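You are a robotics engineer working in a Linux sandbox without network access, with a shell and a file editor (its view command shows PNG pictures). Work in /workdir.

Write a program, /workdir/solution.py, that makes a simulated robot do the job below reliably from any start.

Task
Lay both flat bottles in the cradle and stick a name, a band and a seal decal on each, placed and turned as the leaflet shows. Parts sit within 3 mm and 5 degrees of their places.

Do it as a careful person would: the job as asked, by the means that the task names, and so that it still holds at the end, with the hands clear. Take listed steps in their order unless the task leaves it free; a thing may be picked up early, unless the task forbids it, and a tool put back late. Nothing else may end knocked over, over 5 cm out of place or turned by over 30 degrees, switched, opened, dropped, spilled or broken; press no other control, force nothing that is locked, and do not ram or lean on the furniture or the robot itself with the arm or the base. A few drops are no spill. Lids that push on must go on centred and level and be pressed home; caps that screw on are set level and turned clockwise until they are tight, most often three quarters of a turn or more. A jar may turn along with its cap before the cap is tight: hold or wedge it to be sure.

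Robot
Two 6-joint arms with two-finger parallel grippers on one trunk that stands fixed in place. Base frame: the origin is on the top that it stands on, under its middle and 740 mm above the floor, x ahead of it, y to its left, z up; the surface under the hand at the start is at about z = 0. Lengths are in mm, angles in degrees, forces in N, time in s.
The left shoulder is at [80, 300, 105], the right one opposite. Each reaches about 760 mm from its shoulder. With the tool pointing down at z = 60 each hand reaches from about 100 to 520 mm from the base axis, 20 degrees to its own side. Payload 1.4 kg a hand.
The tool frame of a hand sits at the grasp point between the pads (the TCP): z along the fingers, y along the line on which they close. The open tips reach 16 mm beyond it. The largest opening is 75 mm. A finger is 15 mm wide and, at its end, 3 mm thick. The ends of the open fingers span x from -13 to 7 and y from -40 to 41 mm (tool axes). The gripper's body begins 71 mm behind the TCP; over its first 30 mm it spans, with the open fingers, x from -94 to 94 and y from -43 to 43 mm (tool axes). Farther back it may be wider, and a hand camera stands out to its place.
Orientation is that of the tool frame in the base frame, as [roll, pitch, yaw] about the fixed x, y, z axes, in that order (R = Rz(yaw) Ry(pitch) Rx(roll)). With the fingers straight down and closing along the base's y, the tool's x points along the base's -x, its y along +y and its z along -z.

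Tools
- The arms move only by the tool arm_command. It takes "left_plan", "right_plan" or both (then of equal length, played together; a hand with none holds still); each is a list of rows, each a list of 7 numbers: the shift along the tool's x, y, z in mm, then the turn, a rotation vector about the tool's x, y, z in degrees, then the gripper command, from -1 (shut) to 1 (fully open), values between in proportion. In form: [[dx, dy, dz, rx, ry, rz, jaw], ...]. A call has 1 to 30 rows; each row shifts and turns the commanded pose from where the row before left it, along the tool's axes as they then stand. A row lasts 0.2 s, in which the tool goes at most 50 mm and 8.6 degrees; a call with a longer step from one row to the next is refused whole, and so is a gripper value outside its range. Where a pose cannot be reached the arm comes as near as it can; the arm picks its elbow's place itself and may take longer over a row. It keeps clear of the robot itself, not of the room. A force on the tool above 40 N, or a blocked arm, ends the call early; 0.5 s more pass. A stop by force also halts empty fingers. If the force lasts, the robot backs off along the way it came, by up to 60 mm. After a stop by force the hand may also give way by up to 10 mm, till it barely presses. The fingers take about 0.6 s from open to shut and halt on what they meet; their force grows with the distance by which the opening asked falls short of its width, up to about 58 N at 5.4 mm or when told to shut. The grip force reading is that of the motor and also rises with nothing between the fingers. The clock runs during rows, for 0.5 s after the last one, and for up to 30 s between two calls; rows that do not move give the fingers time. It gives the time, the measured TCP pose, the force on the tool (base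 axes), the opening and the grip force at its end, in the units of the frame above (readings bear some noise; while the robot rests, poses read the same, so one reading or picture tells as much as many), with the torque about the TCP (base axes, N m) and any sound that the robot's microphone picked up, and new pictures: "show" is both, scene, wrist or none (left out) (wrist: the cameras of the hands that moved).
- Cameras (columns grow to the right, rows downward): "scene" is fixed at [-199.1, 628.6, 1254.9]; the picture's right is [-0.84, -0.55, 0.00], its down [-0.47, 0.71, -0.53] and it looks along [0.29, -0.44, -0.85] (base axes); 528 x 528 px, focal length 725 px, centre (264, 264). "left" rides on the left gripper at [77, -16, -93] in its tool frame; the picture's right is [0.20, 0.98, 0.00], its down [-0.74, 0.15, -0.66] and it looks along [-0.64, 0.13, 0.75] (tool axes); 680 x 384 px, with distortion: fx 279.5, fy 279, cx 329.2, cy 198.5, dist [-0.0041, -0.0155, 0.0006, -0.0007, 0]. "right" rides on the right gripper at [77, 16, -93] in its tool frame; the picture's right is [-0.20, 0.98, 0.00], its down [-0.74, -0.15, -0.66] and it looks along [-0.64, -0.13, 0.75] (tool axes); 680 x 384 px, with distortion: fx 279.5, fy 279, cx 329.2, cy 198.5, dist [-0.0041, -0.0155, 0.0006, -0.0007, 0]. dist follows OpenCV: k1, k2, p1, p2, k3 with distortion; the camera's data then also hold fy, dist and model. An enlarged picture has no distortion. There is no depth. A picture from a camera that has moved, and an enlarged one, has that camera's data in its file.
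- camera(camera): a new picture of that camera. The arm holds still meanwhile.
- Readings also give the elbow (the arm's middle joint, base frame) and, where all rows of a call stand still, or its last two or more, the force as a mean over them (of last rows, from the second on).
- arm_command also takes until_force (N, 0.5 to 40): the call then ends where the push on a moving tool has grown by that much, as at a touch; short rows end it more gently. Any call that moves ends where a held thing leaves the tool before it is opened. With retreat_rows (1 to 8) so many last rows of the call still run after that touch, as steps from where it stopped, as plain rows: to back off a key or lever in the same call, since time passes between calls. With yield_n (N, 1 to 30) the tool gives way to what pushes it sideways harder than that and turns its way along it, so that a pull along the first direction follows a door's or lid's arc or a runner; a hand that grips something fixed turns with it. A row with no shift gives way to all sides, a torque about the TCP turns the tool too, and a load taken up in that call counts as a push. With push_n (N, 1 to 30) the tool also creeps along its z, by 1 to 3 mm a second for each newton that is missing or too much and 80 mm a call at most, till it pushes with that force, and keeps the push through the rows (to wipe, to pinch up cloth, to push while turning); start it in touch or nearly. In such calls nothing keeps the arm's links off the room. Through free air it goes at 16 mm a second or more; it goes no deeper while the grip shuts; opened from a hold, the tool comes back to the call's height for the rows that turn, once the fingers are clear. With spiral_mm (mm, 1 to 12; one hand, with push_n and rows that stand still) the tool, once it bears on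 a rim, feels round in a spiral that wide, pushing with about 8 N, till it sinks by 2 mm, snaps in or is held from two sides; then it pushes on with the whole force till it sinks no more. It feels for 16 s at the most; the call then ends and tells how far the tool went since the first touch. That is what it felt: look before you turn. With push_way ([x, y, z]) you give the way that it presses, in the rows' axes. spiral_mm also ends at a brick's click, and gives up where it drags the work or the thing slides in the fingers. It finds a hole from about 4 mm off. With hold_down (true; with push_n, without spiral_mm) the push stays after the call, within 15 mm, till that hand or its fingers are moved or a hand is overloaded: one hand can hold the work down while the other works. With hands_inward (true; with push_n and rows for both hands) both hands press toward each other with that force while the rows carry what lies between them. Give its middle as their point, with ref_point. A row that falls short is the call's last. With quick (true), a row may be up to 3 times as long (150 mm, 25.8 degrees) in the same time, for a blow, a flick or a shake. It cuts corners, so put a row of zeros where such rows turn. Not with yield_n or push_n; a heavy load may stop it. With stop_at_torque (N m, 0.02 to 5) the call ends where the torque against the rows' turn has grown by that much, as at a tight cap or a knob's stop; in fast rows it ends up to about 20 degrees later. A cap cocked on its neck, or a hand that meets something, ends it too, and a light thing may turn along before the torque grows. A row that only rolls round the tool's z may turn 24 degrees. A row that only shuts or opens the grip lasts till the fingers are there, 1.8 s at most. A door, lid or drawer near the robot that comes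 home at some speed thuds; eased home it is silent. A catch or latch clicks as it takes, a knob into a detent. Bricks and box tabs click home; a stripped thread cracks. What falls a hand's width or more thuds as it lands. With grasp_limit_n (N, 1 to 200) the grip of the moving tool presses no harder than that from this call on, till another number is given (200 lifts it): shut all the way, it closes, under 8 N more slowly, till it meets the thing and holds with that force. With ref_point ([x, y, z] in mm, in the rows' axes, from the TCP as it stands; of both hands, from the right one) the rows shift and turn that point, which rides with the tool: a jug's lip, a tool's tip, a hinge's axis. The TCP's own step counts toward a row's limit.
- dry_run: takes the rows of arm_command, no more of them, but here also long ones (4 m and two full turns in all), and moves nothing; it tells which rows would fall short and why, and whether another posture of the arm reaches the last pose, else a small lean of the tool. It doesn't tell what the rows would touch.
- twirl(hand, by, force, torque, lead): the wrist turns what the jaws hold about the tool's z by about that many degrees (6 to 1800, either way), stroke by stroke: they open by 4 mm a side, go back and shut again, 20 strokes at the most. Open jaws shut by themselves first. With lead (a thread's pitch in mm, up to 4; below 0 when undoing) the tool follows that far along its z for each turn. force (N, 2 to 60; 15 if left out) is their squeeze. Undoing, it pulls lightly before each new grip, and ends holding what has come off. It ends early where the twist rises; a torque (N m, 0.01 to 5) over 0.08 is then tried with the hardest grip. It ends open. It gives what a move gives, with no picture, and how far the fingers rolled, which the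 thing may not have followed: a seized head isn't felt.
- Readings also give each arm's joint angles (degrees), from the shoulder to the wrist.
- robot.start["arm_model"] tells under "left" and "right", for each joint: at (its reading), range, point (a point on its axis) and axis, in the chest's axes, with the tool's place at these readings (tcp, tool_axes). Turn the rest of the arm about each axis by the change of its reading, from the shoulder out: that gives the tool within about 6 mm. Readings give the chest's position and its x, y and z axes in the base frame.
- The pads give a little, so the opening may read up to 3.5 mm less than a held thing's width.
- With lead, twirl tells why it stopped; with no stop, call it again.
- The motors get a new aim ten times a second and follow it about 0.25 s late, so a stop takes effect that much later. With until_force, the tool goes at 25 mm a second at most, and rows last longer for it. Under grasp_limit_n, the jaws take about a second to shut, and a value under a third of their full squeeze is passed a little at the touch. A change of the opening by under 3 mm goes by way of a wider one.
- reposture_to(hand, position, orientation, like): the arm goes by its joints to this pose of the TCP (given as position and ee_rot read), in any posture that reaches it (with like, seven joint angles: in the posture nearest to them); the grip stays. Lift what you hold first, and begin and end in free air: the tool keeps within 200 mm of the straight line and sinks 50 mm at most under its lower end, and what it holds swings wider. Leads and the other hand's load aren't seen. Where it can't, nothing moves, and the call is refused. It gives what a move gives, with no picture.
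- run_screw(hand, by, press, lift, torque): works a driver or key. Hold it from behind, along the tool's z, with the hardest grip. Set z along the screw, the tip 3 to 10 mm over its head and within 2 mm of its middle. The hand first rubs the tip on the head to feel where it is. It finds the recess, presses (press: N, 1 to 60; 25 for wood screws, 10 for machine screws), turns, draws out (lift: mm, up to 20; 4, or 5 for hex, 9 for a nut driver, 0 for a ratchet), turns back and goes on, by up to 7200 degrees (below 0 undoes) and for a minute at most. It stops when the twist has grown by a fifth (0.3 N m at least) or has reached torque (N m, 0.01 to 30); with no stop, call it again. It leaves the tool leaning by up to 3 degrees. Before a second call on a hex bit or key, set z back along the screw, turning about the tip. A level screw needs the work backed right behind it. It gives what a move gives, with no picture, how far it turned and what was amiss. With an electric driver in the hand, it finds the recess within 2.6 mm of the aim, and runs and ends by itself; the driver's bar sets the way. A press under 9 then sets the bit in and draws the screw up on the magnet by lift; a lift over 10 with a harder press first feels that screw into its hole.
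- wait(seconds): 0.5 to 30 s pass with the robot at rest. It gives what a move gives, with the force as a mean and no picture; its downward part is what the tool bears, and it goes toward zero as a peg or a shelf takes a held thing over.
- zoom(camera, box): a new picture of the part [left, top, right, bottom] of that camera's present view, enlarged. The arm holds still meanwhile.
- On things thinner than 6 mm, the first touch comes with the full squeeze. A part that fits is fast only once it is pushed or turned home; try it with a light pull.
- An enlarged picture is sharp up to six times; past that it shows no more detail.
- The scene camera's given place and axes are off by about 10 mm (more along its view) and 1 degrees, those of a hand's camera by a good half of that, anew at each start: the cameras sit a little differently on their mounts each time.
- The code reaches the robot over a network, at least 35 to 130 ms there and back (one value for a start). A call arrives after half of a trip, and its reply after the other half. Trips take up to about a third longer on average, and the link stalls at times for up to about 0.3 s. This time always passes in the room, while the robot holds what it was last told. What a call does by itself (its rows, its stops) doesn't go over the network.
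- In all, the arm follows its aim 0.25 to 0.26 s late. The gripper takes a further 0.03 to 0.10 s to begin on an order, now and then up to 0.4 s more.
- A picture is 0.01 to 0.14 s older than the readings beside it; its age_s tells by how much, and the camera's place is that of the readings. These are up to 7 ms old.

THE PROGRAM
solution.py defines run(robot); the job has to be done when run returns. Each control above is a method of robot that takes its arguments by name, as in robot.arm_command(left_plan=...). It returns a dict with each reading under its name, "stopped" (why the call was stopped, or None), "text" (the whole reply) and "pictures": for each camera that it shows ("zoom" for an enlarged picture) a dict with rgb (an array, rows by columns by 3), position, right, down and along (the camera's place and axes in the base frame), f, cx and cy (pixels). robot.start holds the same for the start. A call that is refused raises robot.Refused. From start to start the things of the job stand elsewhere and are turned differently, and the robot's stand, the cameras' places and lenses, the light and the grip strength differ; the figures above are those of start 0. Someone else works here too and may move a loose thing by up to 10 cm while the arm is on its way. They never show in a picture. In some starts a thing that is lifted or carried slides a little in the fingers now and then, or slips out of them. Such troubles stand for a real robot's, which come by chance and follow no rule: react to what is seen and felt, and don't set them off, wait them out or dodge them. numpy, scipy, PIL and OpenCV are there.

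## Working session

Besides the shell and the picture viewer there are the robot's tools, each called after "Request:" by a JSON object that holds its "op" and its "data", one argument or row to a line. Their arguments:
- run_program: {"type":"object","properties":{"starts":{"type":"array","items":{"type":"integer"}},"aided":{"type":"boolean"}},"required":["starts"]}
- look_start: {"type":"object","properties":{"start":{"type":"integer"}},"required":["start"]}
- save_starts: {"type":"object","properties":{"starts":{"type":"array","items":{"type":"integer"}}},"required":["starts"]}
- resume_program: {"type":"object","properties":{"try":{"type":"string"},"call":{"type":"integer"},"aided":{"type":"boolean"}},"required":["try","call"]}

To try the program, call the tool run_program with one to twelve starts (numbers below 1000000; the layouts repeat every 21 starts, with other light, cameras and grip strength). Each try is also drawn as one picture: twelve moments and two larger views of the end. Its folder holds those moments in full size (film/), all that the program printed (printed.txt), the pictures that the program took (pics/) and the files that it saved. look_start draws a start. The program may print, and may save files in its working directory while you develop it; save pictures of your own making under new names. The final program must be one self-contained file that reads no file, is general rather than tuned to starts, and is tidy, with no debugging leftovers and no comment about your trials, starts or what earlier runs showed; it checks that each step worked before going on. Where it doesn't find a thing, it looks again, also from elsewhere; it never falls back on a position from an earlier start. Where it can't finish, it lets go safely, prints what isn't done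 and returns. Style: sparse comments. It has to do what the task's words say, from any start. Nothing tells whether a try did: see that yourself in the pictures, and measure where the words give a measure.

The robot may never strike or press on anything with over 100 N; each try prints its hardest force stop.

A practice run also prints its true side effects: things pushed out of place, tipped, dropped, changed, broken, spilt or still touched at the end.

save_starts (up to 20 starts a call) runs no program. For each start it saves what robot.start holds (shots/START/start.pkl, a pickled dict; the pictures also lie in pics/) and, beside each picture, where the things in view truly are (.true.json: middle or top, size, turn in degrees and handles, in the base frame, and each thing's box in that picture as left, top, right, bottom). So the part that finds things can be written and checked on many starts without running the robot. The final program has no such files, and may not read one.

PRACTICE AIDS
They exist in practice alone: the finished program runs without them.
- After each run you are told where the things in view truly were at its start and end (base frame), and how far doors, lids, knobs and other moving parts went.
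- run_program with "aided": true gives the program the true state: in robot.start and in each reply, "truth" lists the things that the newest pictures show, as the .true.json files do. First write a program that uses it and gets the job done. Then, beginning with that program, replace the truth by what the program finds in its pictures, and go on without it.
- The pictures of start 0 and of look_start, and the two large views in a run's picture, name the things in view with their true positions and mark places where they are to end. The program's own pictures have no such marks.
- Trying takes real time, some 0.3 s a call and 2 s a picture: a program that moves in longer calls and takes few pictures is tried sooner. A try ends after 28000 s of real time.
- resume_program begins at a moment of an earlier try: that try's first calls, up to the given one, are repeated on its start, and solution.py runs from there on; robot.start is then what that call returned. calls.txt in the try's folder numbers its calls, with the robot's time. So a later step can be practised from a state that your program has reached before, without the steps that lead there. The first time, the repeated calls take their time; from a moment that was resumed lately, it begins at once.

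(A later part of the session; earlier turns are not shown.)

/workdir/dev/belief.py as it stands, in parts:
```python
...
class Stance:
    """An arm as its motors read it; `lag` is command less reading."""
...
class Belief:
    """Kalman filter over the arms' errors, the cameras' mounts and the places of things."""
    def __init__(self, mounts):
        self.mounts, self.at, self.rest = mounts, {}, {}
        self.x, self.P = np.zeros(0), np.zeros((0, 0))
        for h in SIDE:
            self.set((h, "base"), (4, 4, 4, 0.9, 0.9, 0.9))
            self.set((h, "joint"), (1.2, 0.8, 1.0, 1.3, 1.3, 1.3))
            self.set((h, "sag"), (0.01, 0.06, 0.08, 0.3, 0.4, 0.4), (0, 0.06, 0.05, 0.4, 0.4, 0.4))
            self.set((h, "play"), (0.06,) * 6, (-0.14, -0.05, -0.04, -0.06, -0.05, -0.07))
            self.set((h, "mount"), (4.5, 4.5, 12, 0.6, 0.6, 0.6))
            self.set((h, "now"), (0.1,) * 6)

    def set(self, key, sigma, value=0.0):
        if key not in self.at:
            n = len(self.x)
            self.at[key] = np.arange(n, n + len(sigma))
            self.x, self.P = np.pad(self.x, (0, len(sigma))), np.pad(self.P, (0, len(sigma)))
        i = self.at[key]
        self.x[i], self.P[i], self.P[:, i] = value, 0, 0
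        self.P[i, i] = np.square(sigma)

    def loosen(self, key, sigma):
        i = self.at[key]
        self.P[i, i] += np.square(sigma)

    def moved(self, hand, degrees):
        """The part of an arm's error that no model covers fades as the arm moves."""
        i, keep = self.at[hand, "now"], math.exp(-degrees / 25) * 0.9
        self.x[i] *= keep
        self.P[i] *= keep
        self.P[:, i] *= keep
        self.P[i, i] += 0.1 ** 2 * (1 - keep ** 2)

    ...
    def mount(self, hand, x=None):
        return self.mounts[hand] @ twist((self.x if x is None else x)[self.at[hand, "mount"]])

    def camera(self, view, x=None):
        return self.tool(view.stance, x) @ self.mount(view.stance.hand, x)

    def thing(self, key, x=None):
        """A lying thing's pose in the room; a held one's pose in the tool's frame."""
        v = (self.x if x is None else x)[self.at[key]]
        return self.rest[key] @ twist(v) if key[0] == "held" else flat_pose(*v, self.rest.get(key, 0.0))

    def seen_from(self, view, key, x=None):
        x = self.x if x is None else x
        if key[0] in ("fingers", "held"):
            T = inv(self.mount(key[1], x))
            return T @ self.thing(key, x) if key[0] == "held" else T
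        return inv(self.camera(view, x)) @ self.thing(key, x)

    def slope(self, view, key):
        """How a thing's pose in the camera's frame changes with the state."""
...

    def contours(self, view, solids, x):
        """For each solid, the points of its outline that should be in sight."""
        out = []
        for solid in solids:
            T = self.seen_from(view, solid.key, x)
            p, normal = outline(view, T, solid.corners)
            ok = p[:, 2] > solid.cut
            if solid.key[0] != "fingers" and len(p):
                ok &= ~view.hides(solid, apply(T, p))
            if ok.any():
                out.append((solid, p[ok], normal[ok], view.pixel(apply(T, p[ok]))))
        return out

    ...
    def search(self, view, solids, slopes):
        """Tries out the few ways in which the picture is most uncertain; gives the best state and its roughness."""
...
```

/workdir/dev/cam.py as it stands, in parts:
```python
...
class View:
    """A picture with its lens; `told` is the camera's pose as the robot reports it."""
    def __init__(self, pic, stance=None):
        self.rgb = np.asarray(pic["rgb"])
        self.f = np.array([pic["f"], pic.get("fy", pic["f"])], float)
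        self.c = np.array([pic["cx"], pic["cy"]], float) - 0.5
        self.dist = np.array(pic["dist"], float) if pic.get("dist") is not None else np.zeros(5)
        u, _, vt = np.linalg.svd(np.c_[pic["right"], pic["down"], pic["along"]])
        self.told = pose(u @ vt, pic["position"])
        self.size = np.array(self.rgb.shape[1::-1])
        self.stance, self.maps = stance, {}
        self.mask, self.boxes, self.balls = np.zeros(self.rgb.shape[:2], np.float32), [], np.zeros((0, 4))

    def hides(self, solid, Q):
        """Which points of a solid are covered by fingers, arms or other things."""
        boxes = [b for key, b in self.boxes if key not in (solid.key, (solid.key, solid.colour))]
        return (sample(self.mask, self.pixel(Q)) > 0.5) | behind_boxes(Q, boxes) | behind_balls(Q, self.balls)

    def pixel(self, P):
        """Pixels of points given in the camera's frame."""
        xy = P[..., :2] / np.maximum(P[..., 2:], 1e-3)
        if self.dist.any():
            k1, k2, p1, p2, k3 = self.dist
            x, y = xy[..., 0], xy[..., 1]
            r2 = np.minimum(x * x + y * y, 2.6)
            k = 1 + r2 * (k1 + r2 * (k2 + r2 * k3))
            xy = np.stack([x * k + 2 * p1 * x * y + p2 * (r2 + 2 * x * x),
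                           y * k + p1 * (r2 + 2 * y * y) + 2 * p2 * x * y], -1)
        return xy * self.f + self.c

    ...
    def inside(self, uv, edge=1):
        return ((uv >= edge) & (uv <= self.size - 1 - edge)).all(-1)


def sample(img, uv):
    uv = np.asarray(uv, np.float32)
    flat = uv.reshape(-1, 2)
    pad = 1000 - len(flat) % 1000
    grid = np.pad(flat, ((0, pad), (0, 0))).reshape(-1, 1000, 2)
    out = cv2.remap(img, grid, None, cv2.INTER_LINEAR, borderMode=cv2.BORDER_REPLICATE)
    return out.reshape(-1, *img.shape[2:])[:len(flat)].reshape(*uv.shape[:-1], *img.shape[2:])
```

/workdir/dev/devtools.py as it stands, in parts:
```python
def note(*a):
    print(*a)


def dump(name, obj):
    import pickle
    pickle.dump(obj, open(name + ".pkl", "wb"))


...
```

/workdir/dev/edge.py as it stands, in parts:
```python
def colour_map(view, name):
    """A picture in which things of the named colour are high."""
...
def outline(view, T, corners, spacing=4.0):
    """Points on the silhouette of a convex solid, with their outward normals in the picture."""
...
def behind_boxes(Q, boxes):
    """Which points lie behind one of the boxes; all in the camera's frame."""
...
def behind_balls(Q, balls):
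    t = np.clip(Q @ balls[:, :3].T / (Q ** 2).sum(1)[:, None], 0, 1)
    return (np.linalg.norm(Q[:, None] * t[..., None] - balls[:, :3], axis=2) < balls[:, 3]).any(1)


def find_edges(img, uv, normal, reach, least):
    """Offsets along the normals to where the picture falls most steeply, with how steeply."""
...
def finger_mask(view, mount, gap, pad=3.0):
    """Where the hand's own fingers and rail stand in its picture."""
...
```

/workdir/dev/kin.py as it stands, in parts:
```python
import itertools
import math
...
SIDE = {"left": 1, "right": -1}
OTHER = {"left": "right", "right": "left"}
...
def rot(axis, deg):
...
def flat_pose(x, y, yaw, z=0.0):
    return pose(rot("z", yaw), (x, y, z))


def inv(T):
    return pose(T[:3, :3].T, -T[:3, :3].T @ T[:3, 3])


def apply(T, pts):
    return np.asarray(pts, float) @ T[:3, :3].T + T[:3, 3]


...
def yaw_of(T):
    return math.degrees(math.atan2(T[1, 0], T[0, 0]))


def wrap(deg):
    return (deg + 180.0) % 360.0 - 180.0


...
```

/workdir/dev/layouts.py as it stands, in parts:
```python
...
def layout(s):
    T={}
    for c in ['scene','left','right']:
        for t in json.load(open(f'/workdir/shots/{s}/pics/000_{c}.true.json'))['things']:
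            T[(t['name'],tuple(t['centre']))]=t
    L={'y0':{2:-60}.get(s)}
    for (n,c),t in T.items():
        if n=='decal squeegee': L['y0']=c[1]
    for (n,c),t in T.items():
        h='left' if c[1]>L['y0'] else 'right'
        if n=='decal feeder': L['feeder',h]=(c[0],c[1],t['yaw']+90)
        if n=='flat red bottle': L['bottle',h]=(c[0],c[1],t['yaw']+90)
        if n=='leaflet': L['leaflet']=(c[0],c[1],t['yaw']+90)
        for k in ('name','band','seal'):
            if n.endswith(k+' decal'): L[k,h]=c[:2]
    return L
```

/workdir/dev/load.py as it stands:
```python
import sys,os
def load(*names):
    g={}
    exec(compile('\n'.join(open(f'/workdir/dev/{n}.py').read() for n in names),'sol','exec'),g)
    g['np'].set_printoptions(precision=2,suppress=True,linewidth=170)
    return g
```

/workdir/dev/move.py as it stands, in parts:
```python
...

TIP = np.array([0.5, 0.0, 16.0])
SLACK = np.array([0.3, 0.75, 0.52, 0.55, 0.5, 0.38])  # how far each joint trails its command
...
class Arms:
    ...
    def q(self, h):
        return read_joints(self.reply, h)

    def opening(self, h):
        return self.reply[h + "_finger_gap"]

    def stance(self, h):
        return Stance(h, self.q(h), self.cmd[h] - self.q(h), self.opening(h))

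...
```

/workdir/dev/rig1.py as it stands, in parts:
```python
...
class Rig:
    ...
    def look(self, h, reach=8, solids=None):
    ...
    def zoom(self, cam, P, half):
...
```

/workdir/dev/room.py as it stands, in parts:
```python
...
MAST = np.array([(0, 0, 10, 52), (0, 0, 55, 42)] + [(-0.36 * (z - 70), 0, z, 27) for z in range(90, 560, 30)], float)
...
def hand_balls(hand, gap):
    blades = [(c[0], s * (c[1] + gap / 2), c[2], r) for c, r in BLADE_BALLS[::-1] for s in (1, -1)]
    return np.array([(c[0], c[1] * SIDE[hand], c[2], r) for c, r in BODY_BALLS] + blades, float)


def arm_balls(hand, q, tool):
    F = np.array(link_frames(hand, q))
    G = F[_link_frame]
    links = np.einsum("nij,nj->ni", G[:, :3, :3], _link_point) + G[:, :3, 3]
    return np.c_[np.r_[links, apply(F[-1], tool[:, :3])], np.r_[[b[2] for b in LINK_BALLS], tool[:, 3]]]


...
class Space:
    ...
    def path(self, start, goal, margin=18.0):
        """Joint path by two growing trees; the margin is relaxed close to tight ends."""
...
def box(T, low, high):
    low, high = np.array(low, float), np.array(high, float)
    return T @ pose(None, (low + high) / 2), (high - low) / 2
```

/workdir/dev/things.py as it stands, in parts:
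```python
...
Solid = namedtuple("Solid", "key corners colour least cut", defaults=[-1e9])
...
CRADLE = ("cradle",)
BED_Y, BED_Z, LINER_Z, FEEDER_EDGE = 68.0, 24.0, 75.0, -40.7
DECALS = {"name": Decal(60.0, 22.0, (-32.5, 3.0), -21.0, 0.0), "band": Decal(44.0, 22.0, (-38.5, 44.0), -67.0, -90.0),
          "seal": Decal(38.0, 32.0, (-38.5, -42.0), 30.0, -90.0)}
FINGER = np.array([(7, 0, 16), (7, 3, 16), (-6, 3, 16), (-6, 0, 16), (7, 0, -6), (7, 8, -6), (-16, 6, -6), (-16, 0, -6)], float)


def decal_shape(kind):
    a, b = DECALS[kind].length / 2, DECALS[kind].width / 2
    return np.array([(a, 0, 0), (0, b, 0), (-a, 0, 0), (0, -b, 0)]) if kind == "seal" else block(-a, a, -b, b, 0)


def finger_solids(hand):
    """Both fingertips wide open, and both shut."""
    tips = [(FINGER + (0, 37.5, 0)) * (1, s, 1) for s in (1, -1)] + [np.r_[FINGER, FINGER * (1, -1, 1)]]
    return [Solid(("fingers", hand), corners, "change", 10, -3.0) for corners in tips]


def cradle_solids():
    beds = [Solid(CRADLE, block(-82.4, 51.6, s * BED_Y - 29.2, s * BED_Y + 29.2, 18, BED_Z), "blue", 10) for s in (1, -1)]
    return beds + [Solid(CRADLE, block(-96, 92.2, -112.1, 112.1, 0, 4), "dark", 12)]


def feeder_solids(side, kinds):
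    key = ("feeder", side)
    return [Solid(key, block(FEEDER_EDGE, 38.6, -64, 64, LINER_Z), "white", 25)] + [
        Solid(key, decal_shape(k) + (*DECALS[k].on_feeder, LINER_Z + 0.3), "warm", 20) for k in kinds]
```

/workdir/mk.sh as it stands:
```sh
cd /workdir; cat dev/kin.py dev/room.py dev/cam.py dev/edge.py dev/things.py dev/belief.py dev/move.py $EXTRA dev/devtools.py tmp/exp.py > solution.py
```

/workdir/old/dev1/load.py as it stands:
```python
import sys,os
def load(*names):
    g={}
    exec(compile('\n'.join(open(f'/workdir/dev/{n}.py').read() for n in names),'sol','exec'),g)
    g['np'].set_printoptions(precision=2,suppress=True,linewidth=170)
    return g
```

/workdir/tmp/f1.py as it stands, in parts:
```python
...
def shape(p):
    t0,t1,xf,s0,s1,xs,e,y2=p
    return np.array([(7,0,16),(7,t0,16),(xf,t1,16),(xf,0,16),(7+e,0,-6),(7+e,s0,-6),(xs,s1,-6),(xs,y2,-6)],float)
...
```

View /workdir/tmp/a.png

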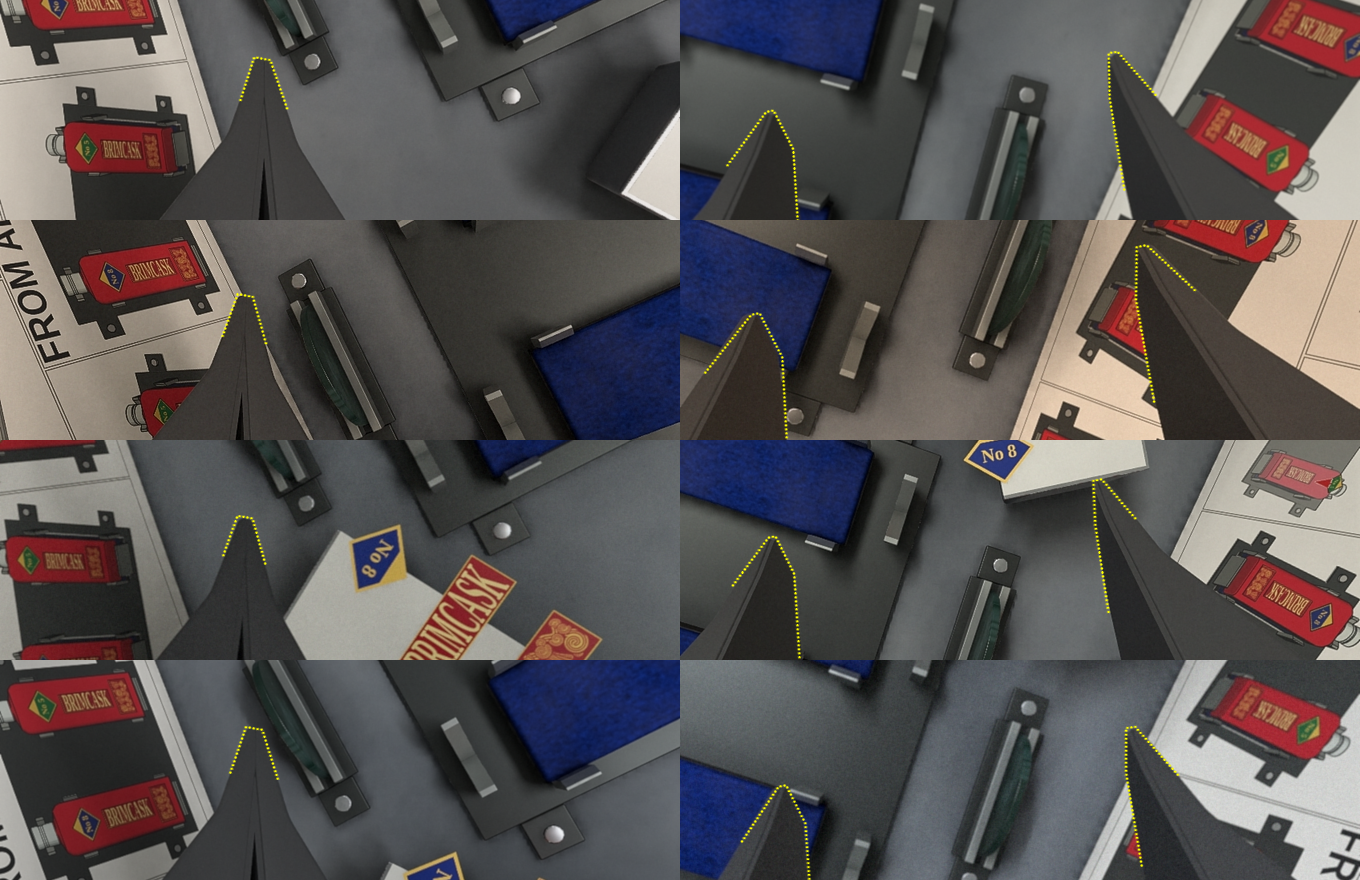

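```bash
cd /workdir && python3 - <<'E'
import json
print([t for t in json.load(open('shots/4/pics/000_scene.true.json'))['things'] if t['name'] in('leaflet','decal feeder','decal squeegee','name decal carton')])
s=open('dev/cam.py').read()
a=s.index('        self.mask, self.boxes'); b=s.index('    def pixel')
s=s[:a]+'''        self.mask, self.screens, self.balls = np.zeros(self.rgb.shape[:2], np.float32), [], MAST

'''+s[b:]
open('dev/cam.py','w').write(s)
s=open('dev/belief.py').read()
s=s.replace('''    def contours(self, view, solids, x):
        """For each solid, the points of its outline that should be in sight."""
        out = []
        for solid in solids:
            T = self.seen_from(view, solid.key, x)
            p, normal = outline(view, T, solid.corners)
            ok = p[:, 2] > solid.cut
            if solid.key[0] != "fingers" and len(p):
                ok &= ~view.hides(solid, apply(T, p))
''','''    def covered(self, view, Q, x=None):
        """Which points, given in the camera's frame, are hidden by fingers, arms or things."""
        boxes = [(self.seen_from(view, key, x) @ T, half) for key, (T, half) in view.screens]
        balls = np.c_[apply(inv(self.camera(view, x)), view.balls[:, :3]), view.balls[:, 3]]
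        return (sample(view.mask, view.pixel(Q)) > 0.5) | behind_boxes(Q, boxes) | behind_balls(Q, balls)

    def contours(self, view, solids, x):
        """For each solid, the points of its outline that should be in sight."""
        out = []
        for solid in solids:
            T = self.seen_from(view, solid.key, x)
            p, normal = outline(view, T, solid.corners)
            ok = p[:, 2] > solid.cut
            if solid.key[0] != "fingers" and len(p):
                ok &= ~self.covered(view, apply(T, p), x)
''')
s=s.replace('(4.5, 4.5, 12, 0.6, 0.6, 0.6)','(4, 4, 11, 0.6, 0.6, 0.6)')
s=s.replace('''    def loosen(self''','''    def forget(self, key):
        """The states stay in place, unused until the thing is set anew."""
        self.known.discard(key)

    def loosen(self''').replace('''        self.P[i, i] = np.square(sigma)
''','''        self.P[i, i] = np.square(sigma)
        self.known.add(key)
''').replace('self.mounts, self.at, self.rest = mounts, {}, {}','self.mounts, self.at, self.rest, self.known = mounts, {}, {}, set()')
open('dev/belief.py','w').write(s)
s=open('dev/move.py').read().replace('TIP = np.array([0.5, 0.0, 16.0])','TIP = np.array([-1.0, 0.0, 16.0])')
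open('dev/move.py','w').write(s)
s=open('dev/things.py').read()
a=s.index('FINGER = ');b=s.index('def decal_shape')
s=s[:a]+'''FINGER = np.array([(5, 0, 16), (5, 1.8, 16), (-7, 2, 16), (-7, 0, 16),
                   (7, 0, -6), (7, 5.1, -6), (-19.4, 5.8, -6), (-19.4, -1.3, -6)])
# cuts across the bottle's body: place along it, half width, half height, radius of the corners
BOTTLE_CUTS = [(-87, 27.5, 15.5, 4), (-85, 29, 17, 5), (48, 29, 17, 5), (56, 26.5, 15, 6), (60.5, 20, 13, 8), (62, 12, 11, 10)]


def bottle_shape(cuts=BOTTLE_CUTS):
    turns = np.radians([0, 30, 60, 90])
    return np.array([(x, s * (w - r + r * math.cos(a)), 17 + t * (h - r + r * math.sin(a)))
                     for x, w, h, r in cuts for a in turns for s in (1, -1) for t in (1, -1)])


BOTTLE = bottle_shape()


'''+s[b:]
a=s.index('def finger_solids');b=s.index('def cradle_solids')
s=s[:a]+'''def finger_solids(hand, gap):
    return [Solid(("fingers", hand), (FINGER + (0, gap / 2, 0)) * (1, s, 1), "dark", 10, -3.0) for s in (1, -1)]


'''+s[b:]
s+='''

def screens_of(key):
    """Boxes just inside a thing, which hide what lies behind it."""
    here = np.eye(4)
    if key[0] == "feeder":
        return [box(here, (-38, -63, 0), (37, 63, 73))]
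    if key[0] != "cradle":
        return [box(here, (-85, -26, 2), (50, 26, 32))]
    guides = [box(here, (x - 9, y - 4, 0), (x + 9, y + 4, 42)) for x in (40, -72) for y in (102, 34, -34, -102)]
    return guides + [box(here, (-92, y - 23, 0), (-85, y + 23, 42)) for y in (BED_Y, -BED_Y)]


# ---------------------------------------------------------------- finding things in a plan view

CELL = 3.0
PLAN = np.stack(np.meshgrid(np.arange(-30, 600, CELL), np.arange(-660, 660, CELL), indexing="ij"), -1)


def plan_view(view, camera, z):
    """How much each cell of a level plane looks red, blue, white or warm: 0 to 1, and where it is in sight."""
    Q = apply(inv(camera), np.dstack([PLAN, np.full(PLAN.shape[:2], z)]))
    uv = view.pixel(Q)
    seen = view.inside(uv) & ((Q[..., :2] ** 2).sum(2) < 2.4 * Q[..., 2] ** 2) & (Q[..., 2] > 0)
    seen &= sample(view.mask, uv) < 0.5
    r, g, b = np.moveaxis(sample(cv2.GaussianBlur(view.rgb.astype(np.float32), (0, 0), 0.9), uv), 2, 0)
    pale = np.minimum(np.minimum(r, g), b)
    near = seen & (PLAN[..., 0] < 380) & (np.abs(PLAN[..., 1]) < 540) & (np.maximum(r, b) < 1.6 * pale)
    table = np.percentile(pale[near], 55) if near.sum() > 200 else 110.0
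    looks = {"red": ((r - np.maximum(g, b)) / (r + 20) - 0.22) / 0.15,
             "blue": ((b - np.maximum(r, g)) / (b + 15) - 0.2) / 0.15,
             "white": (pale / table - 1.15) / 0.25, "warm": ((r - b) / (r + 20) - 0.2) / 0.15}
    return {name: np.clip(v, 0, 1).astype(np.float32) for name, v in looks.items()}, seen


def pattern(kind, stock=()):
    """Level of a thing's top, and rectangles (x0, x1, y0, y1) that must (+) or must not (-) have a look."""
    if kind == "bottle":
        return 24.0, [("red", -1, (-97, 71, -40, 40)), ("red", 1, (-87, 61, -30, 30))]
    if kind == "cradle":
        return BED_Z, [("blue", w, (-82 - e, 52 + e, y - 29 - e, y + 29 + e)) for y in (BED_Y, -BED_Y)
                       for w, e in ((-1, 10), (1, 0))]
    if kind == "leaflet":
        return 2.0, [("white", -1, (-24, 12, -240, 240)), ("white", 1, (0, 18, -210, 210))]
    parts = [("white", -1, (-51, 49, -74, 74)), ("white", 1, (-41, 39, -64, 64))]
    for d in (DECALS[k] for k in stock if k != "seal"):
        (x, y), a, b = d.on_feeder, d.length / 2, d.width / 2
        parts += [("white", 0, (x - a, x + a, y - b, y + b)), ("warm", 2, (x - a, x + a, y - b, y + b))]
    return LINER_Z, parts


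def best_match(plans, parts, yaws, region):
    """Place (x, y, yaw) where the pattern fits best, and how well, from 0 to 1 for a whole and flawless one."""
    n = int(max(math.hypot(max(map(abs, r[:2])), max(map(abs, r[2:]))) for *_, r in parts) / CELL) + 1
    u, v = np.meshgrid(*[np.arange(-n, n + 1) * CELL] * 2, indexing="ij")
    count = np.maximum(sum(seen for _, seen in plans), 1)
    signs = {name: (sum((2 * looks[name] - 1) * seen for looks, seen in plans) / count).astype(np.float32)
             for name, *_ in parts}
    best = (-1.0, None)
    for yaw in yaws:
        c, s = math.cos(math.radians(yaw)), math.sin(math.radians(yaw))
        x, y = c * u + s * v, c * v - s * u
        kernels = {name: np.zeros(u.shape, np.float32) for name in signs}
        for name, weight, (x0, x1, y0, y1) in parts:
            kernels[name][(x >= x0) & (x <= x1) & (y >= y0) & (y <= y1)] = weight
        score = sum(cv2.filter2D(signs[name], -1, k, borderType=cv2.BORDER_CONSTANT) for name, k in kernels.items())
        score = np.where(region, score, -1e9) / sum(np.abs(k).sum() for k in kernels.values())
        i = np.unravel_index(np.argmax(score), score.shape)
        best = max(best, (float(score[i]), (*PLAN[i], yaw)), key=lambda b: b[0])
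    return best
'''
open('dev/things.py','w').write(s)
E
cat > dev/eyes.py <<'E'


# ---------------------------------------------------------------- looking

class Eyes(Arms):
    """Finds the things and keeps the belief up to date."""

    def __init__(self, robot):
        super().__init__(robot)
        self.stock = {side: list(DECALS) for side in SIDE}
        self.seated, self.leaflet = set(), None

    def things(self, h=None):
        keys = [CRADLE] + [(kind, side) for kind in ("feeder", "bottle") for side in SIDE] + [("held", h)]
        return [k for k in keys if k in self.belief.known]

    def solids(self, key):
        if key == CRADLE:
            return cradle_solids()
        if key[0] == "feeder":
            return feeder_solids(key[1], [k for k in self.stock[key[1]] if k != "seal"])
        return [Solid(key, BOTTLE, "red", 18)]

    def body(self, h):
        return arm_balls(h, self.q(h), hand_balls(h, self.opening(h)))

    def shoot(self, h, window=None):
        if window is None:
            picture = self.robot.camera(camera=h)["pictures"][h]
        else:
            picture = self.robot.zoom(camera=h, box=window)["pictures"]["zoom"]
        view = View(picture, self.stance(h))
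        view.balls = np.r_[MAST, self.body(OTHER[h]), self.body(h)[:12]]
        return self.prepare(view)

    def prepare(self, view):
        h = view.stance.hand
        view.mask = finger_mask(view, self.belief.mount(h), view.stance.gap)
        view.screens = [(key, b) for key in self.things(h) for b in screens_of(key)]
        return view

    def accept(self, fit):
        self.belief.x, self.belief.P = fit.x, fit.P

    def find_fingers(self, views):
        """The camera's place on the hand, from the fingers' outline against the brighter backgrounds."""
        h, view = views[0].stance.hand, copy.copy(views[0])
        grey = np.sort([v.rgb.mean(2) for v in views], 0)[-2].astype(np.float32)
        view.maps = {"dark": -cv2.GaussianBlur(np.minimum(grey, np.median(grey[:190])), (0, 0), 0.6)}
        fit = self.belief.fit(view, finger_solids(h, view.stance.gap))
        good, tried = fit.hits.get(("fingers", h), (0, 1))
        note("fingers", h, good, tried, fit.x[self.belief.at[h, "mount"]])
        if good > 0.7 * tried:
            self.accept(fit)
        return good > 0.7 * tried

    def update(self, view, keys=None):
        """Fits the known things to a picture. Gives those that were confirmed and those that were missed."""
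        keys, missed = self.things(view.stance.hand) if keys is None else keys, set()
        for key in keys:
            self.belief.loosen(key, 0.04)
        while keys:
            fit = self.belief.fit(view, [s for key in keys for s in self.solids(key)])
            share = {key: good / tried for key, (good, tried) in fit.hits.items() if tried >= 12}
            note("  fit", {k: v.tolist() for k, v in fit.hits.items()}, round(fit.surprise, 1))
            if not share:
                break
            worst = min(share, key=share.get)
            if share[worst] > 0.3 and fit.surprise < 45:
                if sum(good for good, _ in fit.hits.values()) < 25:
                    break
                self.accept(fit)
                return {key for key, (good, _) in fit.hits.items() if good >= 25}, missed
            keys = [key for key in share if key != worst]
            missed.add(worst)
        return set(), missed

    def region(self, key):
        x, y = PLAN[..., 0], PLAN[..., 1]
        region = (x > 40) & (x < 460)
        if key != CRADLE:
            middle = self.belief.thing(CRADLE)[1, 3] if CRADLE in self.belief.known else 0.0
            region &= SIDE[key[1]] * (y - middle) > 20
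        for other in self.things():
            if other != key and other[0] == key[0]:
                region &= np.linalg.norm(PLAN - self.belief.thing(other)[:2, 3], axis=2) > 70
        return region

    def detect(self, view, key):
        """Looks for a thing anywhere in the picture, and takes it into the belief if its edges bear that out."""
        z, parts = pattern(key[0], self.stock.get(key[-1], ()))
        plan = plan_view(view, self.belief.camera(view), z)
        yaws = range(-180, 180, 5) if key[0] == "feeder" and len(parts) > 2 else range(-90, 90, 5)
        score, place = best_match([plan], parts, yaws, self.region(key))
        if score < 0.55:
            return False
        before, fits = copy.deepcopy(self.belief), []
        view.screens = [s for s in view.screens if s[0] != key]
        for turned in ((0, 1) if key[0] == "bottle" else (0,)):
            x, y, yaw = place
            shift = -26 * turned * rot("z", yaw)[:2, 0]
            self.belief.set(key, (3.5, 3.5, 2.5), (x + shift[0], y + shift[1], wrap(yaw + 180 * turned)))
            self.belief.rest[key] = 0.0
            self.belief.attach(view, key)
            fit = self.belief.fit(view, self.solids(key))
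            good, tried = fit.hits.get(key, (0, 1))
            fits.append((good / tried - 0.06 * turned, good, fit))
        share, good, fit = max(fits, key=lambda f: f[0])
        note("  detect", key, round(score, 2), place, [(round(f[0], 2), int(f[1])) for f in fits], fit.x[self.belief.at[key]])
        if share < 0.55 or good < 40:
            self.belief = before
            return False
        self.accept(fit)
        self.prepare(view)
        return True

    def find_leaflet(self, views):
        z, parts = pattern("leaflet")
        plans = [plan_view(v, self.belief.camera(v), z) for v in views]
        score, place = best_match(plans, parts, range(-30, 31, 3), PLAN[..., 0] > 300)
        note("leaflet", round(score, 2), place)
        self.leaflet = flat_pose(*place) if score > 0.4 else None
E
python3 - <<'E'
s=open('/workdir/dev/belief.py').read()
s=s.replace('''    def covered(self''','''    def attach(self, view, key):
        """A thing that was just placed by a picture shares the error of that picture's camera."""
        J, i = self.slope(view, key), self.at[key]
        weight = np.c_[np.eye(3), np.cross(np.eye(3), self.seen_from(view, key)[:3, 3]).T]
        weight = np.r_[weight, np.c_[np.zeros((3, 3)), 60 * np.eye(3)]]
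        own, F = weight @ J[:, i], np.eye(len(self.x))
        J[:, i] = 0
        F[i] -= np.linalg.lstsq(own, weight @ J, rcond=None)[0]
        self.P = F @ self.P @ F.T

    def covered(self''')
open('/workdir/dev/belief.py','w').write(s)
s=open('/workdir/dev/kin.py').read().replace('import itertools','import copy\nimport itertools'); open('/workdir/dev/kin.py','w').write(s)
E
cat > tmp/s1.py <<'E'
import sys; sys.path.insert(0,'dev')
from load import load; G=load('kin','room','cam','edge','things','belief','move','eyes','devtools'); globals().update(G)
from layouts import layout
import pickle,glob,time,re
PARK=np.array([-50,-15,85,70,90,0.])
def replay(f):
    D=pickle.load(open(f,'rb')); s=int(re.search(r'start(\d+)',f).group(1))%21
    class R: start=pickle.load(open(f'shots/{s}/start.pkl','rb'))
    E=Eyes(R); E.belief=Belief(D['mounts']); views=[]
    for h in SIDE:
        V=[View(d[5],Stance(h,d[2],d[3],d[4])) for d in D['data'] if d[0]=='survey' and d[1]==h]
        E.find_fingers(V)
        for v in V[::-1]:
            E.belief.moved(h,50); v.balls=np.r_[MAST,arm_balls(h,v.stance.q,hand_balls(h,75))[:12]]
            E.prepare(v); E.update(v)
            for key in (CRADLE,('feeder',h),('bottle',h)):
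                if key not in E.belief.known: E.detect(v,key)
        views+=V
    E.find_leaflet(views)
    return E,views,layout(s)
def report(E,L):
    B=E.belief; out=''
    if CRADLE not in B.known: return 'no cradle'
    A=flat_pose(165,L['y0'],0)@inv(B.thing(CRADLE)); out+=f"gauge {B.x[B.at[CRADLE]]-(165,L['y0'],0)} "
    for k in [(a,h) for a in ('feeder','bottle') for h in SIDE]:
        if k not in B.known: out+=f' MISSING {k}'; continue
        T=A@B.thing(k); out+=f" {k[0][0]}{k[1][0]} {(np.r_[T[:2,3],yaw_of(T)]-L[k]).round(1)}"
    if E.leaflet is not None:
        T=inv(flat_pose(*L['leaflet']))@A@E.leaflet; out+=f" leaf {np.r_[T[:2,3],yaw_of(T)].round()}"
    return out
if __name__=='__main__':
    fs=sorted(glob.glob('runs/02[89]_start*/data.pkl'))
    if len(sys.argv)>1: fs=[f for f in fs if f'start{sys.argv[1]}/' in f]
    else: G['note']=lambda *a:None
    for f in fs:
        t=time.time(); E,V,L=replay(f); print(f[9:16],report(E,L),round(time.time()-t,1))
E
python3 tmp/s1.py 8
```

```text
[{'name': 'decal feeder', 'centre': [299.0, -232.0, 38.0], 'size': [132.0, 81.0, 75.0], 'yaw': -97.0, 'tilt': 0, 'foot_top_z': [0.0, 75.0], 'box': [253, 147, 322, 219]}, {'name': 'name decal carton', 'centre': [560.0, -390.0, 35.0], 'size': [160.0, 110.0, 70.0], 'yaw': -87.0, 'tilt': 0, 'foot_top_z': [0.0, 70.0], 'box': [205, 67, 263, 137]}, {'name': 'decal feeder', 'centre': [229.0, 176.0, 38.0], 'size': [132.0, 81.0, 75.0], 'yaw': -94.0, 'tilt': 0, 'foot_top_z': [0.0, 75.0], 'box': [187, 298, 244, 367]}, {'name': 'leaflet', 'centre': [512.0, -58.0, 133.0], 'size': [420.0, 193.0, 265.0], 'yaw': -87.0, 'tilt': 0, 'foot_top_z': [0.0, 265.0], 'box': [33, 42, 248, 297]}, {'name': 'decal squeegee', 'centre': [315.0, -60.0, 30.0], 'size': [80.0, 5.0, 50.0], 'yaw': -90.0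, 'tilt': 0, 'foot_top_z': [5.0, 55.0], 'box': [226, 224, 249, 257]}]
fingers left 46 46 [ 5.55  1.33 -4.7  -0.06  0.26 -0.26]
  detect ('cradle',) 0.95 (np.float64(159.0), np.float64(39.0), 0) [(np.float64(0.7), 266)] [167.17  38.98   0.2 ]
  fit {('cradle',): [239, 287]} 0.7
  detect ('feeder', 'left') 0.65 (np.float64(276.0), np.float64(195.0), 10) [(np.float64(0.93), 87)] [275.25 194.4   10.8 ]
  fit {('cradle',): [72, 102], ('feeder', 'left'): [70, 76]} 1.6
  detect ('bottle', 'left') 0.75 (np.float64(240.0), np.float64(345.0), 25) [(np.float64(0.6), 64), (np.float64(0.38), 47)] [239.63 347.28  25.34]
  fit {('cradle',): [77, 102], ('feeder', 'left'): [181, 208], ('bottle', 'left'): [45, 77]} 1.7
fingers right 53 58 [-0.38  0.93 20.34 -0.11  0.03  0.34]
  fit {('cradle',): [169, 237], ('feeder', 'left'): [35, 40]} 10.4
  fit {('cradle',): [52, 54]} 0.0
  detect ('feeder', 'right') 0.77 (np.float64(165.0), np.float64(-207.0), 0) [(np.float64(0.6), 139)] [ 167.18 -205.89    0.81]
  detect ('bottle', 'right') 0.89 (np.float64(366.0), np.float64(-267.0), 25) [(np.float64(0.66), 54), (np.float64(0.35), 34)] [ 363.99 -266.43   26.08]
  fit {('bottle', 'right'): [0, 8]} 0.0
  fit {('bottle', 'right'): [48, 70]} 4.0
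leaflet 0.6 (np.float64(360.0), np.float64(33.0), 0)
start8/ gauge [ 2.96 -2.24  0.93]  fl [ 0.2 -0.2 -0.5] fr [ 4.6  2.7 -0.6] bl [ 1.2 -1.   0.2] br [ 1.5  2.8 -0.3] leaf [-91.  -3.  -2.] 6.7
```

```bash
cd /workdir && python3 tmp/s1.py; cat > tmp/ov.py <<'E'
def overlay(E,v,keys=None,scale=1,reach=3):
    B=E.belief; im=cv2.resize(v.rgb[...,::-1],None,fx=scale,fy=scale,interpolation=cv2.INTER_CUBIC)
    for s,p,n,uv in B.contours(v,[s for k in (keys or E.things(v.stance.hand)) for s in E.solids(k)],B.x):
        off,st=find_edges(colour_map(v,s.colour),uv,n,reach,s.least)
        for u,o,t in zip(uv,off,st):
            cv2.circle(im,tuple((((u+.5)*scale-.5)*16).round().astype(int)),14,(0,255,0) if t>0 and abs(o)<1.1 else (0,255,255) if t>0 else (255,0,255),-1,cv2.LINE_AA,4)
    return im
def sheet(ims,n,name='tmp/a.png'):
    h=max(i.shape[0] for i in ims); w=max(i.shape[1] for i in ims)
    P=[np.pad(i,((0,h-i.shape[0]),(0,w-i.shape[1]),(0,0))) for i in ims]
    while len(P)%n: P.append(P[0]*0)
    cv2.imwrite(name,np.vstack([np.hstack(P[k:k+n]) for k in range(0,len(P),n)]))
E
cat > tmp/s2.py <<'E'
exec(open('tmp/s1.py').read().split("if __name__")[0]); exec(open('tmp/ov.py').read())
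G['note']=lambda *a:None
E,V,L=replay(glob.glob(f'runs/02[89]_start{sys.argv[1]}/data.pkl')[0]); ims=[]
for v in [V[i] for i in (0,2,3,4,6,7)]:
    E.belief.moved(v.stance.hand,50); E.prepare(v); E.update(v); ims.append(overlay(E,v))
sheet(ims,2); print(report(E,L))
E
python3 tmp/s2.py 8
```

```text
start7/ gauge [-5.68  2.18  0.07]  fl [ 3.1 -0.6  0.3] fr [-4.6  1.2  0.3] bl [-2.6 -3.   0.5] br [-5.8  1.3 -0.4] leaf [-100.    4.   -2.] 6.3
start8/ gauge [ 2.96 -2.24  0.93]  fl [ 0.2 -0.2 -0.5] fr [ 4.6  2.7 -0.6] bl [ 1.2 -1.   0.2] br [ 1.5  2.8 -0.3] leaf [-91.  -3.  -2.] 5.7
start21 gauge [-3.35  4.14  1.29]  fl [0.7 0.  0.3] fr [ 1.3 -0.8 -0.4] bl [ 1.1 -0.4 -0.1] MISSING ('bottle', 'right') leaf [-96.  -2.  -0.] 7.7
start22 gauge [-4.05  1.94  1.66]  fl [ 0.8 -0.8 -0.7] fr [0.5 0.8 0.3] bl [ 1.6 -0.8 -0. ] br [1.8 0.8 0.2] leaf [-97.   2.  -1.] 7.1
start24 gauge [-10.16  -1.53  -0.46]  fl [ 2.7 -0.8  0.2] fr [1.5 1.6 0.2] bl [ 0.6 -1.2 -0.5] br [ 1.4  2.3 -0. ] leaf [-99.   5.  -1.] 9.8
start26 gauge [ 4.33 -0.16  0.46]  fl [ 0.8 -0.7  0.4] fr [ 0.2  1.4 -0.4] bl [ 2.  -2.4 -0.1] MISSING ('bottle', 'right') leaf [-95.   1.  -0.] 9.8
start30 gauge [-5.02  2.68  1.06]  fl [ 1.6 -2.7  0.3] fr [0.8 1.2 0.3] bl [ 1.  -5.1 -0.1] br [1.  1.4 1. ] leaf [-96.  -1.  -0.] 8.0
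start32 gauge [-8.31  0.07 -0.7 ]  fl [ 0.5 -0.5 -0.1] fr [ 2.2 -0.2  0.2] bl [ 1.1 -2.2  0.4] br [ 3.   0.3 -0.6] leaf [-96.  -2.  -0.] 8.0
start33 gauge [-5.26 -4.25 -0.77]  fl [0.7 0.  0.4] fr [0.7 0.6 0.4] bl [ 0.8  0.2 -0.8] br [ 1.2  2.5 -0.5] leaf [-96.   4.  -0.] 6.8
start37 gauge [ 1.61 -0.14 -0.57]  fl [ 3.6 -0.4  0.1] fr [ 0.8  0.9 -0.3] bl [ 5.7 -0.9 -0.3] br [-0.1  2.6  1.2] leaf [-96.   3.  -2.] 7.7
start39 gauge [18.83 -6.34 -3.  ]  fl [-6.7 -1.5  0.1] fr [1.4 0.8 0.3] bl [-6.6 -3.  -0.6] br [2.2 1.6 0.3] leaf [-103.    8.   -1.] 6.1
start40 gauge [ 1.58 -1.57  0.89]  fl [ 0.3 -0.3  0.2] fr [-3.9  1.5 -0.1] bl [ 0.3 -0.9 -1. ] MISSING ('bottle', 'right') leaf [-93.  -0.   0.] 9.4
gauge [ 3.74 -1.86  1.11]  fl [ 0.3 -0.4 -0.5] fr [ 2.9  1.4 -0.4] bl [ 1.5 -0.9  0.1] br [-0.5  2.3 -0.2] leaf [-92.  -4.  -2.]
```

View /workdir/tmp/a.png

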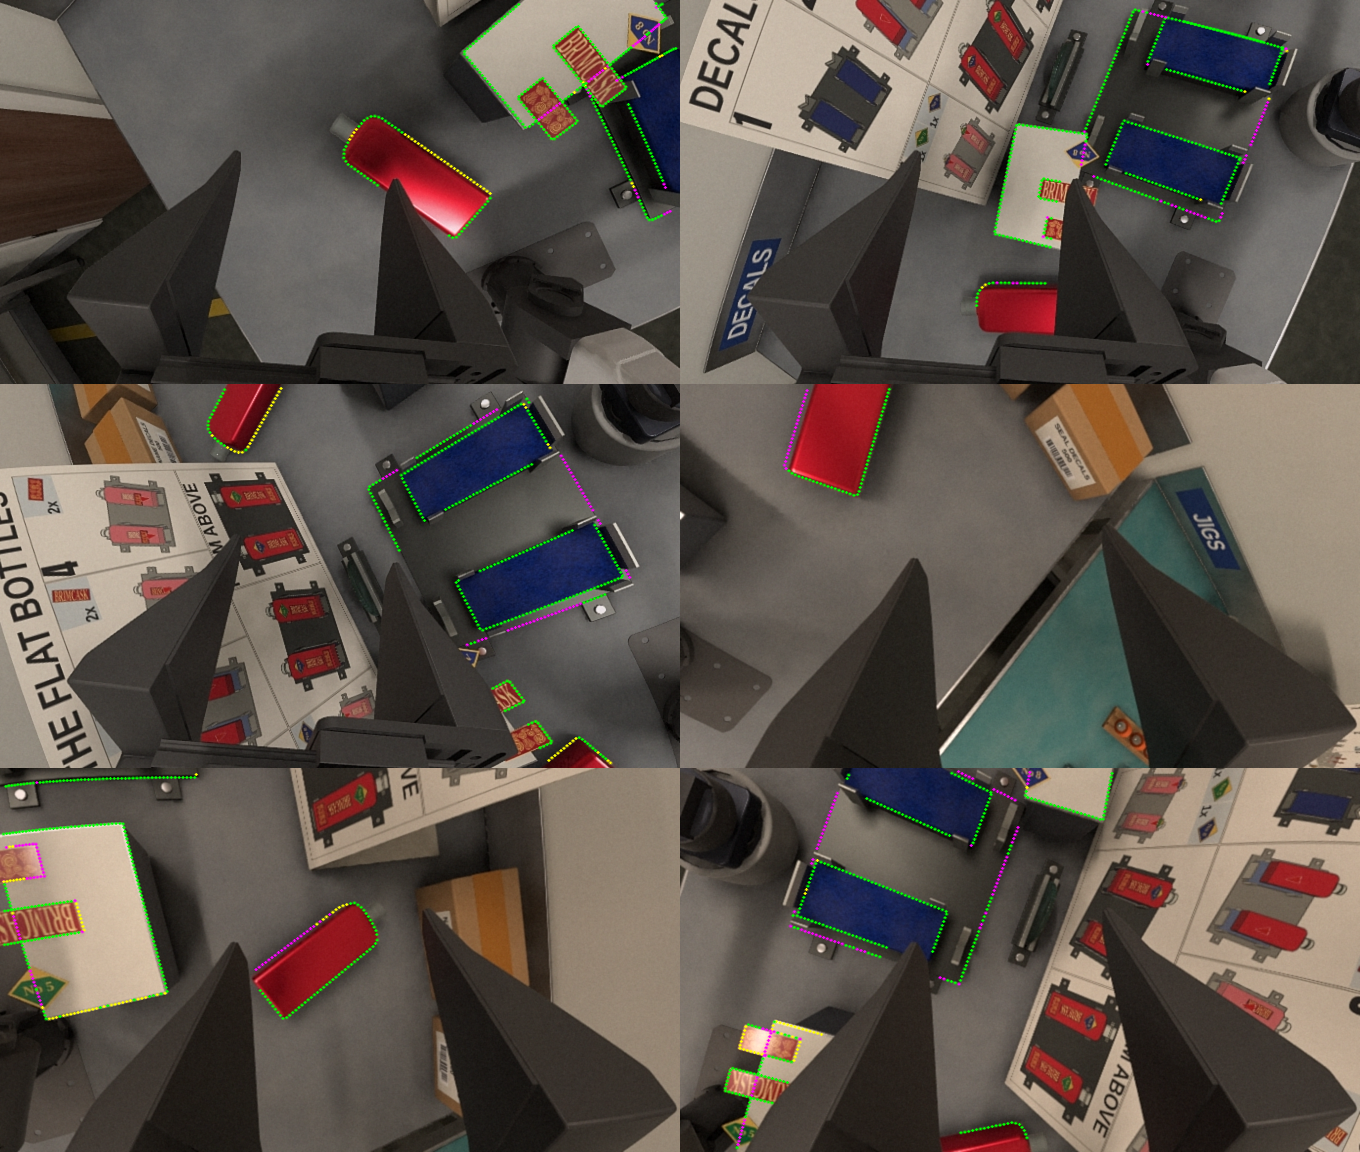

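```bash
cd /workdir && cat > tmp/b1.py <<'E'
exec(open('tmp/s1.py').read().split("if __name__")[0]); exec(open('tmp/ov.py').read())
G['note']=lambda *a:None
items=[]
for f in sorted(glob.glob('runs/02[89]_start*/data.pkl')):
    E,V,L=replay(f); B=E.belief
    A=B.thing(CRADLE)@inv(flat_pose(165,L['y0'],0))
    for h in SIDE:
        if ('bottle',h) in B.known: B.forget(('bottle',h))
    B.P*=9
    for rep in range(2):
      for v in V:
        B.moved(v.stance.hand,50); E.prepare(v); E.update(v)
        if rep:
            A=B.thing(CRADLE)@inv(flat_pose(165,L['y0'],0))
            for h in SIDE:
                T=inv(B.camera(v))@A@flat_pose(*L['bottle',h])
                p,n=outline(v,T,BOTTLE)
                if len(p) and (~B.covered(v,apply(T,p))).sum()>70:
                    u=View(dict(rgb=v.rgb,f=v.f[0],fy=v.f[1],cx=v.c[0]+.5,cy=v.c[1]+.5,dist=v.dist,right=[1,0,0],down=[0,1,0],along=[0,0,1],position=[0,0,0]))
                    items.append((v.rgb,v.mask,T))
    print(f,report(E,L),len(items))
pickle.dump(items,open('tmp/bottles.pkl','wb'))
E
python3 tmp/b1.py; python3 - <<'E'
import sys; sys.path.insert(0,'dev')
from load import load; G=load('kin','room','cam','edge','things'); globals().update(G)
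import pickle
exec(open('tmp/ov.py').read())
I=pickle.load(open('tmp/bottles.pkl','rb')); lens=View(pickle.load(open('shots/0/start.pkl','rb'))['pictures']['left'])
ims=[]
for rgb,mask,T in I[:18]:
    X,Y=np.meshgrid(np.arange(-110,110,0.5),np.arange(60,-60,-0.5))
    im=sample(rgb,lens.pixel(apply(T,np.dstack([X,Y,X*0+17]))))[...,::-1].copy()
    c=inv(T)[:3,3].round(); cv2.putText(im,str(c),(3,14),0,0.5,(0,255,255),1); ims.append(im)
sheet(ims,3)
E
```

```text
runs/028_start7/data.pkl gauge [-6.71  1.32  0.15]  fl [ 3.8 -1.1  0.3] fr [-3.6  0.5  0.2] MISSING ('bottle', 'left') MISSING ('bottle', 'right') leaf [-98.   5.  -2.] 3
runs/028_start8/data.pkl gauge [ 3.77 -3.7   0.94]  fl [ 0.2 -0.3 -0.5] fr [ 1.7  1.3 -0.2] MISSING ('bottle', 'left') MISSING ('bottle', 'right') leaf [-92.  -2.  -2.] 7
runs/029_start21/data.pkl gauge [-1.79  5.24  1.67]  fl [ 0.4 -0.5  0.2] fr [-2.9 -0.1 -0.4] MISSING ('bottle', 'left') MISSING ('bottle', 'right') leaf [-97.  -4.  -1.] 9
runs/029_start22/data.pkl gauge [-4.18  1.55  1.52]  fl [ 0.4 -0.6 -0.7] fr [0.4 1.5 0.4] MISSING ('bottle', 'left') MISSING ('bottle', 'right') leaf [-97.   2.  -1.] 12
runs/029_start24/data.pkl gauge [-9.14 -0.73 -0.67]  fl [ 1.4 -0.9  0.2] fr [0.9 1.5 0.3] MISSING ('bottle', 'left') MISSING ('bottle', 'right') leaf [-100.    5.   -0.] 15
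runs/029_start26/data.pkl gauge [ 2.54 -0.88  0.22]  fl [ 0.8 -0.6  0.3] fr [ 1.7  1.  -0.3] MISSING ('bottle', 'left') MISSING ('bottle', 'right') leaf [-94.   3.  -0.] 18
runs/029_start30/data.pkl gauge [-5.87  2.31  0.74]  fl [ 1.  -1.5  0.6] fr [0.4 0.9 0.2] MISSING ('bottle', 'left') MISSING ('bottle', 'right') leaf [-95.   1.   0.] 21
runs/029_start32/data.pkl gauge [-8.92 -2.24 -0.78]  fl [ 0.6 -0.4 -0.1] fr [ 1.6  0.7 -0.1] MISSING ('bottle', 'left') MISSING ('bottle', 'right') leaf [-96.   1.  -0.] 24Traceback (most recent call last):
  File "/workdir/tmp/b1.py", line 12, in <module>
    B.moved(v.stance.hand,50); E.prepare(v); E.update(v)
                                             ~~~~~~~~^^^
  File "sol", line 916, in update
  File "sol", line 672, in fit
  File "sol", line 667, in search
IndexError: index 2 is out of bounds for axis 0 with size 2
Traceback (most recent call last):
  File "<stdin>", line 5, in <module>
FileNotFoundError: [Errno 2] No such file or directory: 'tmp/bottles.pkl'
```

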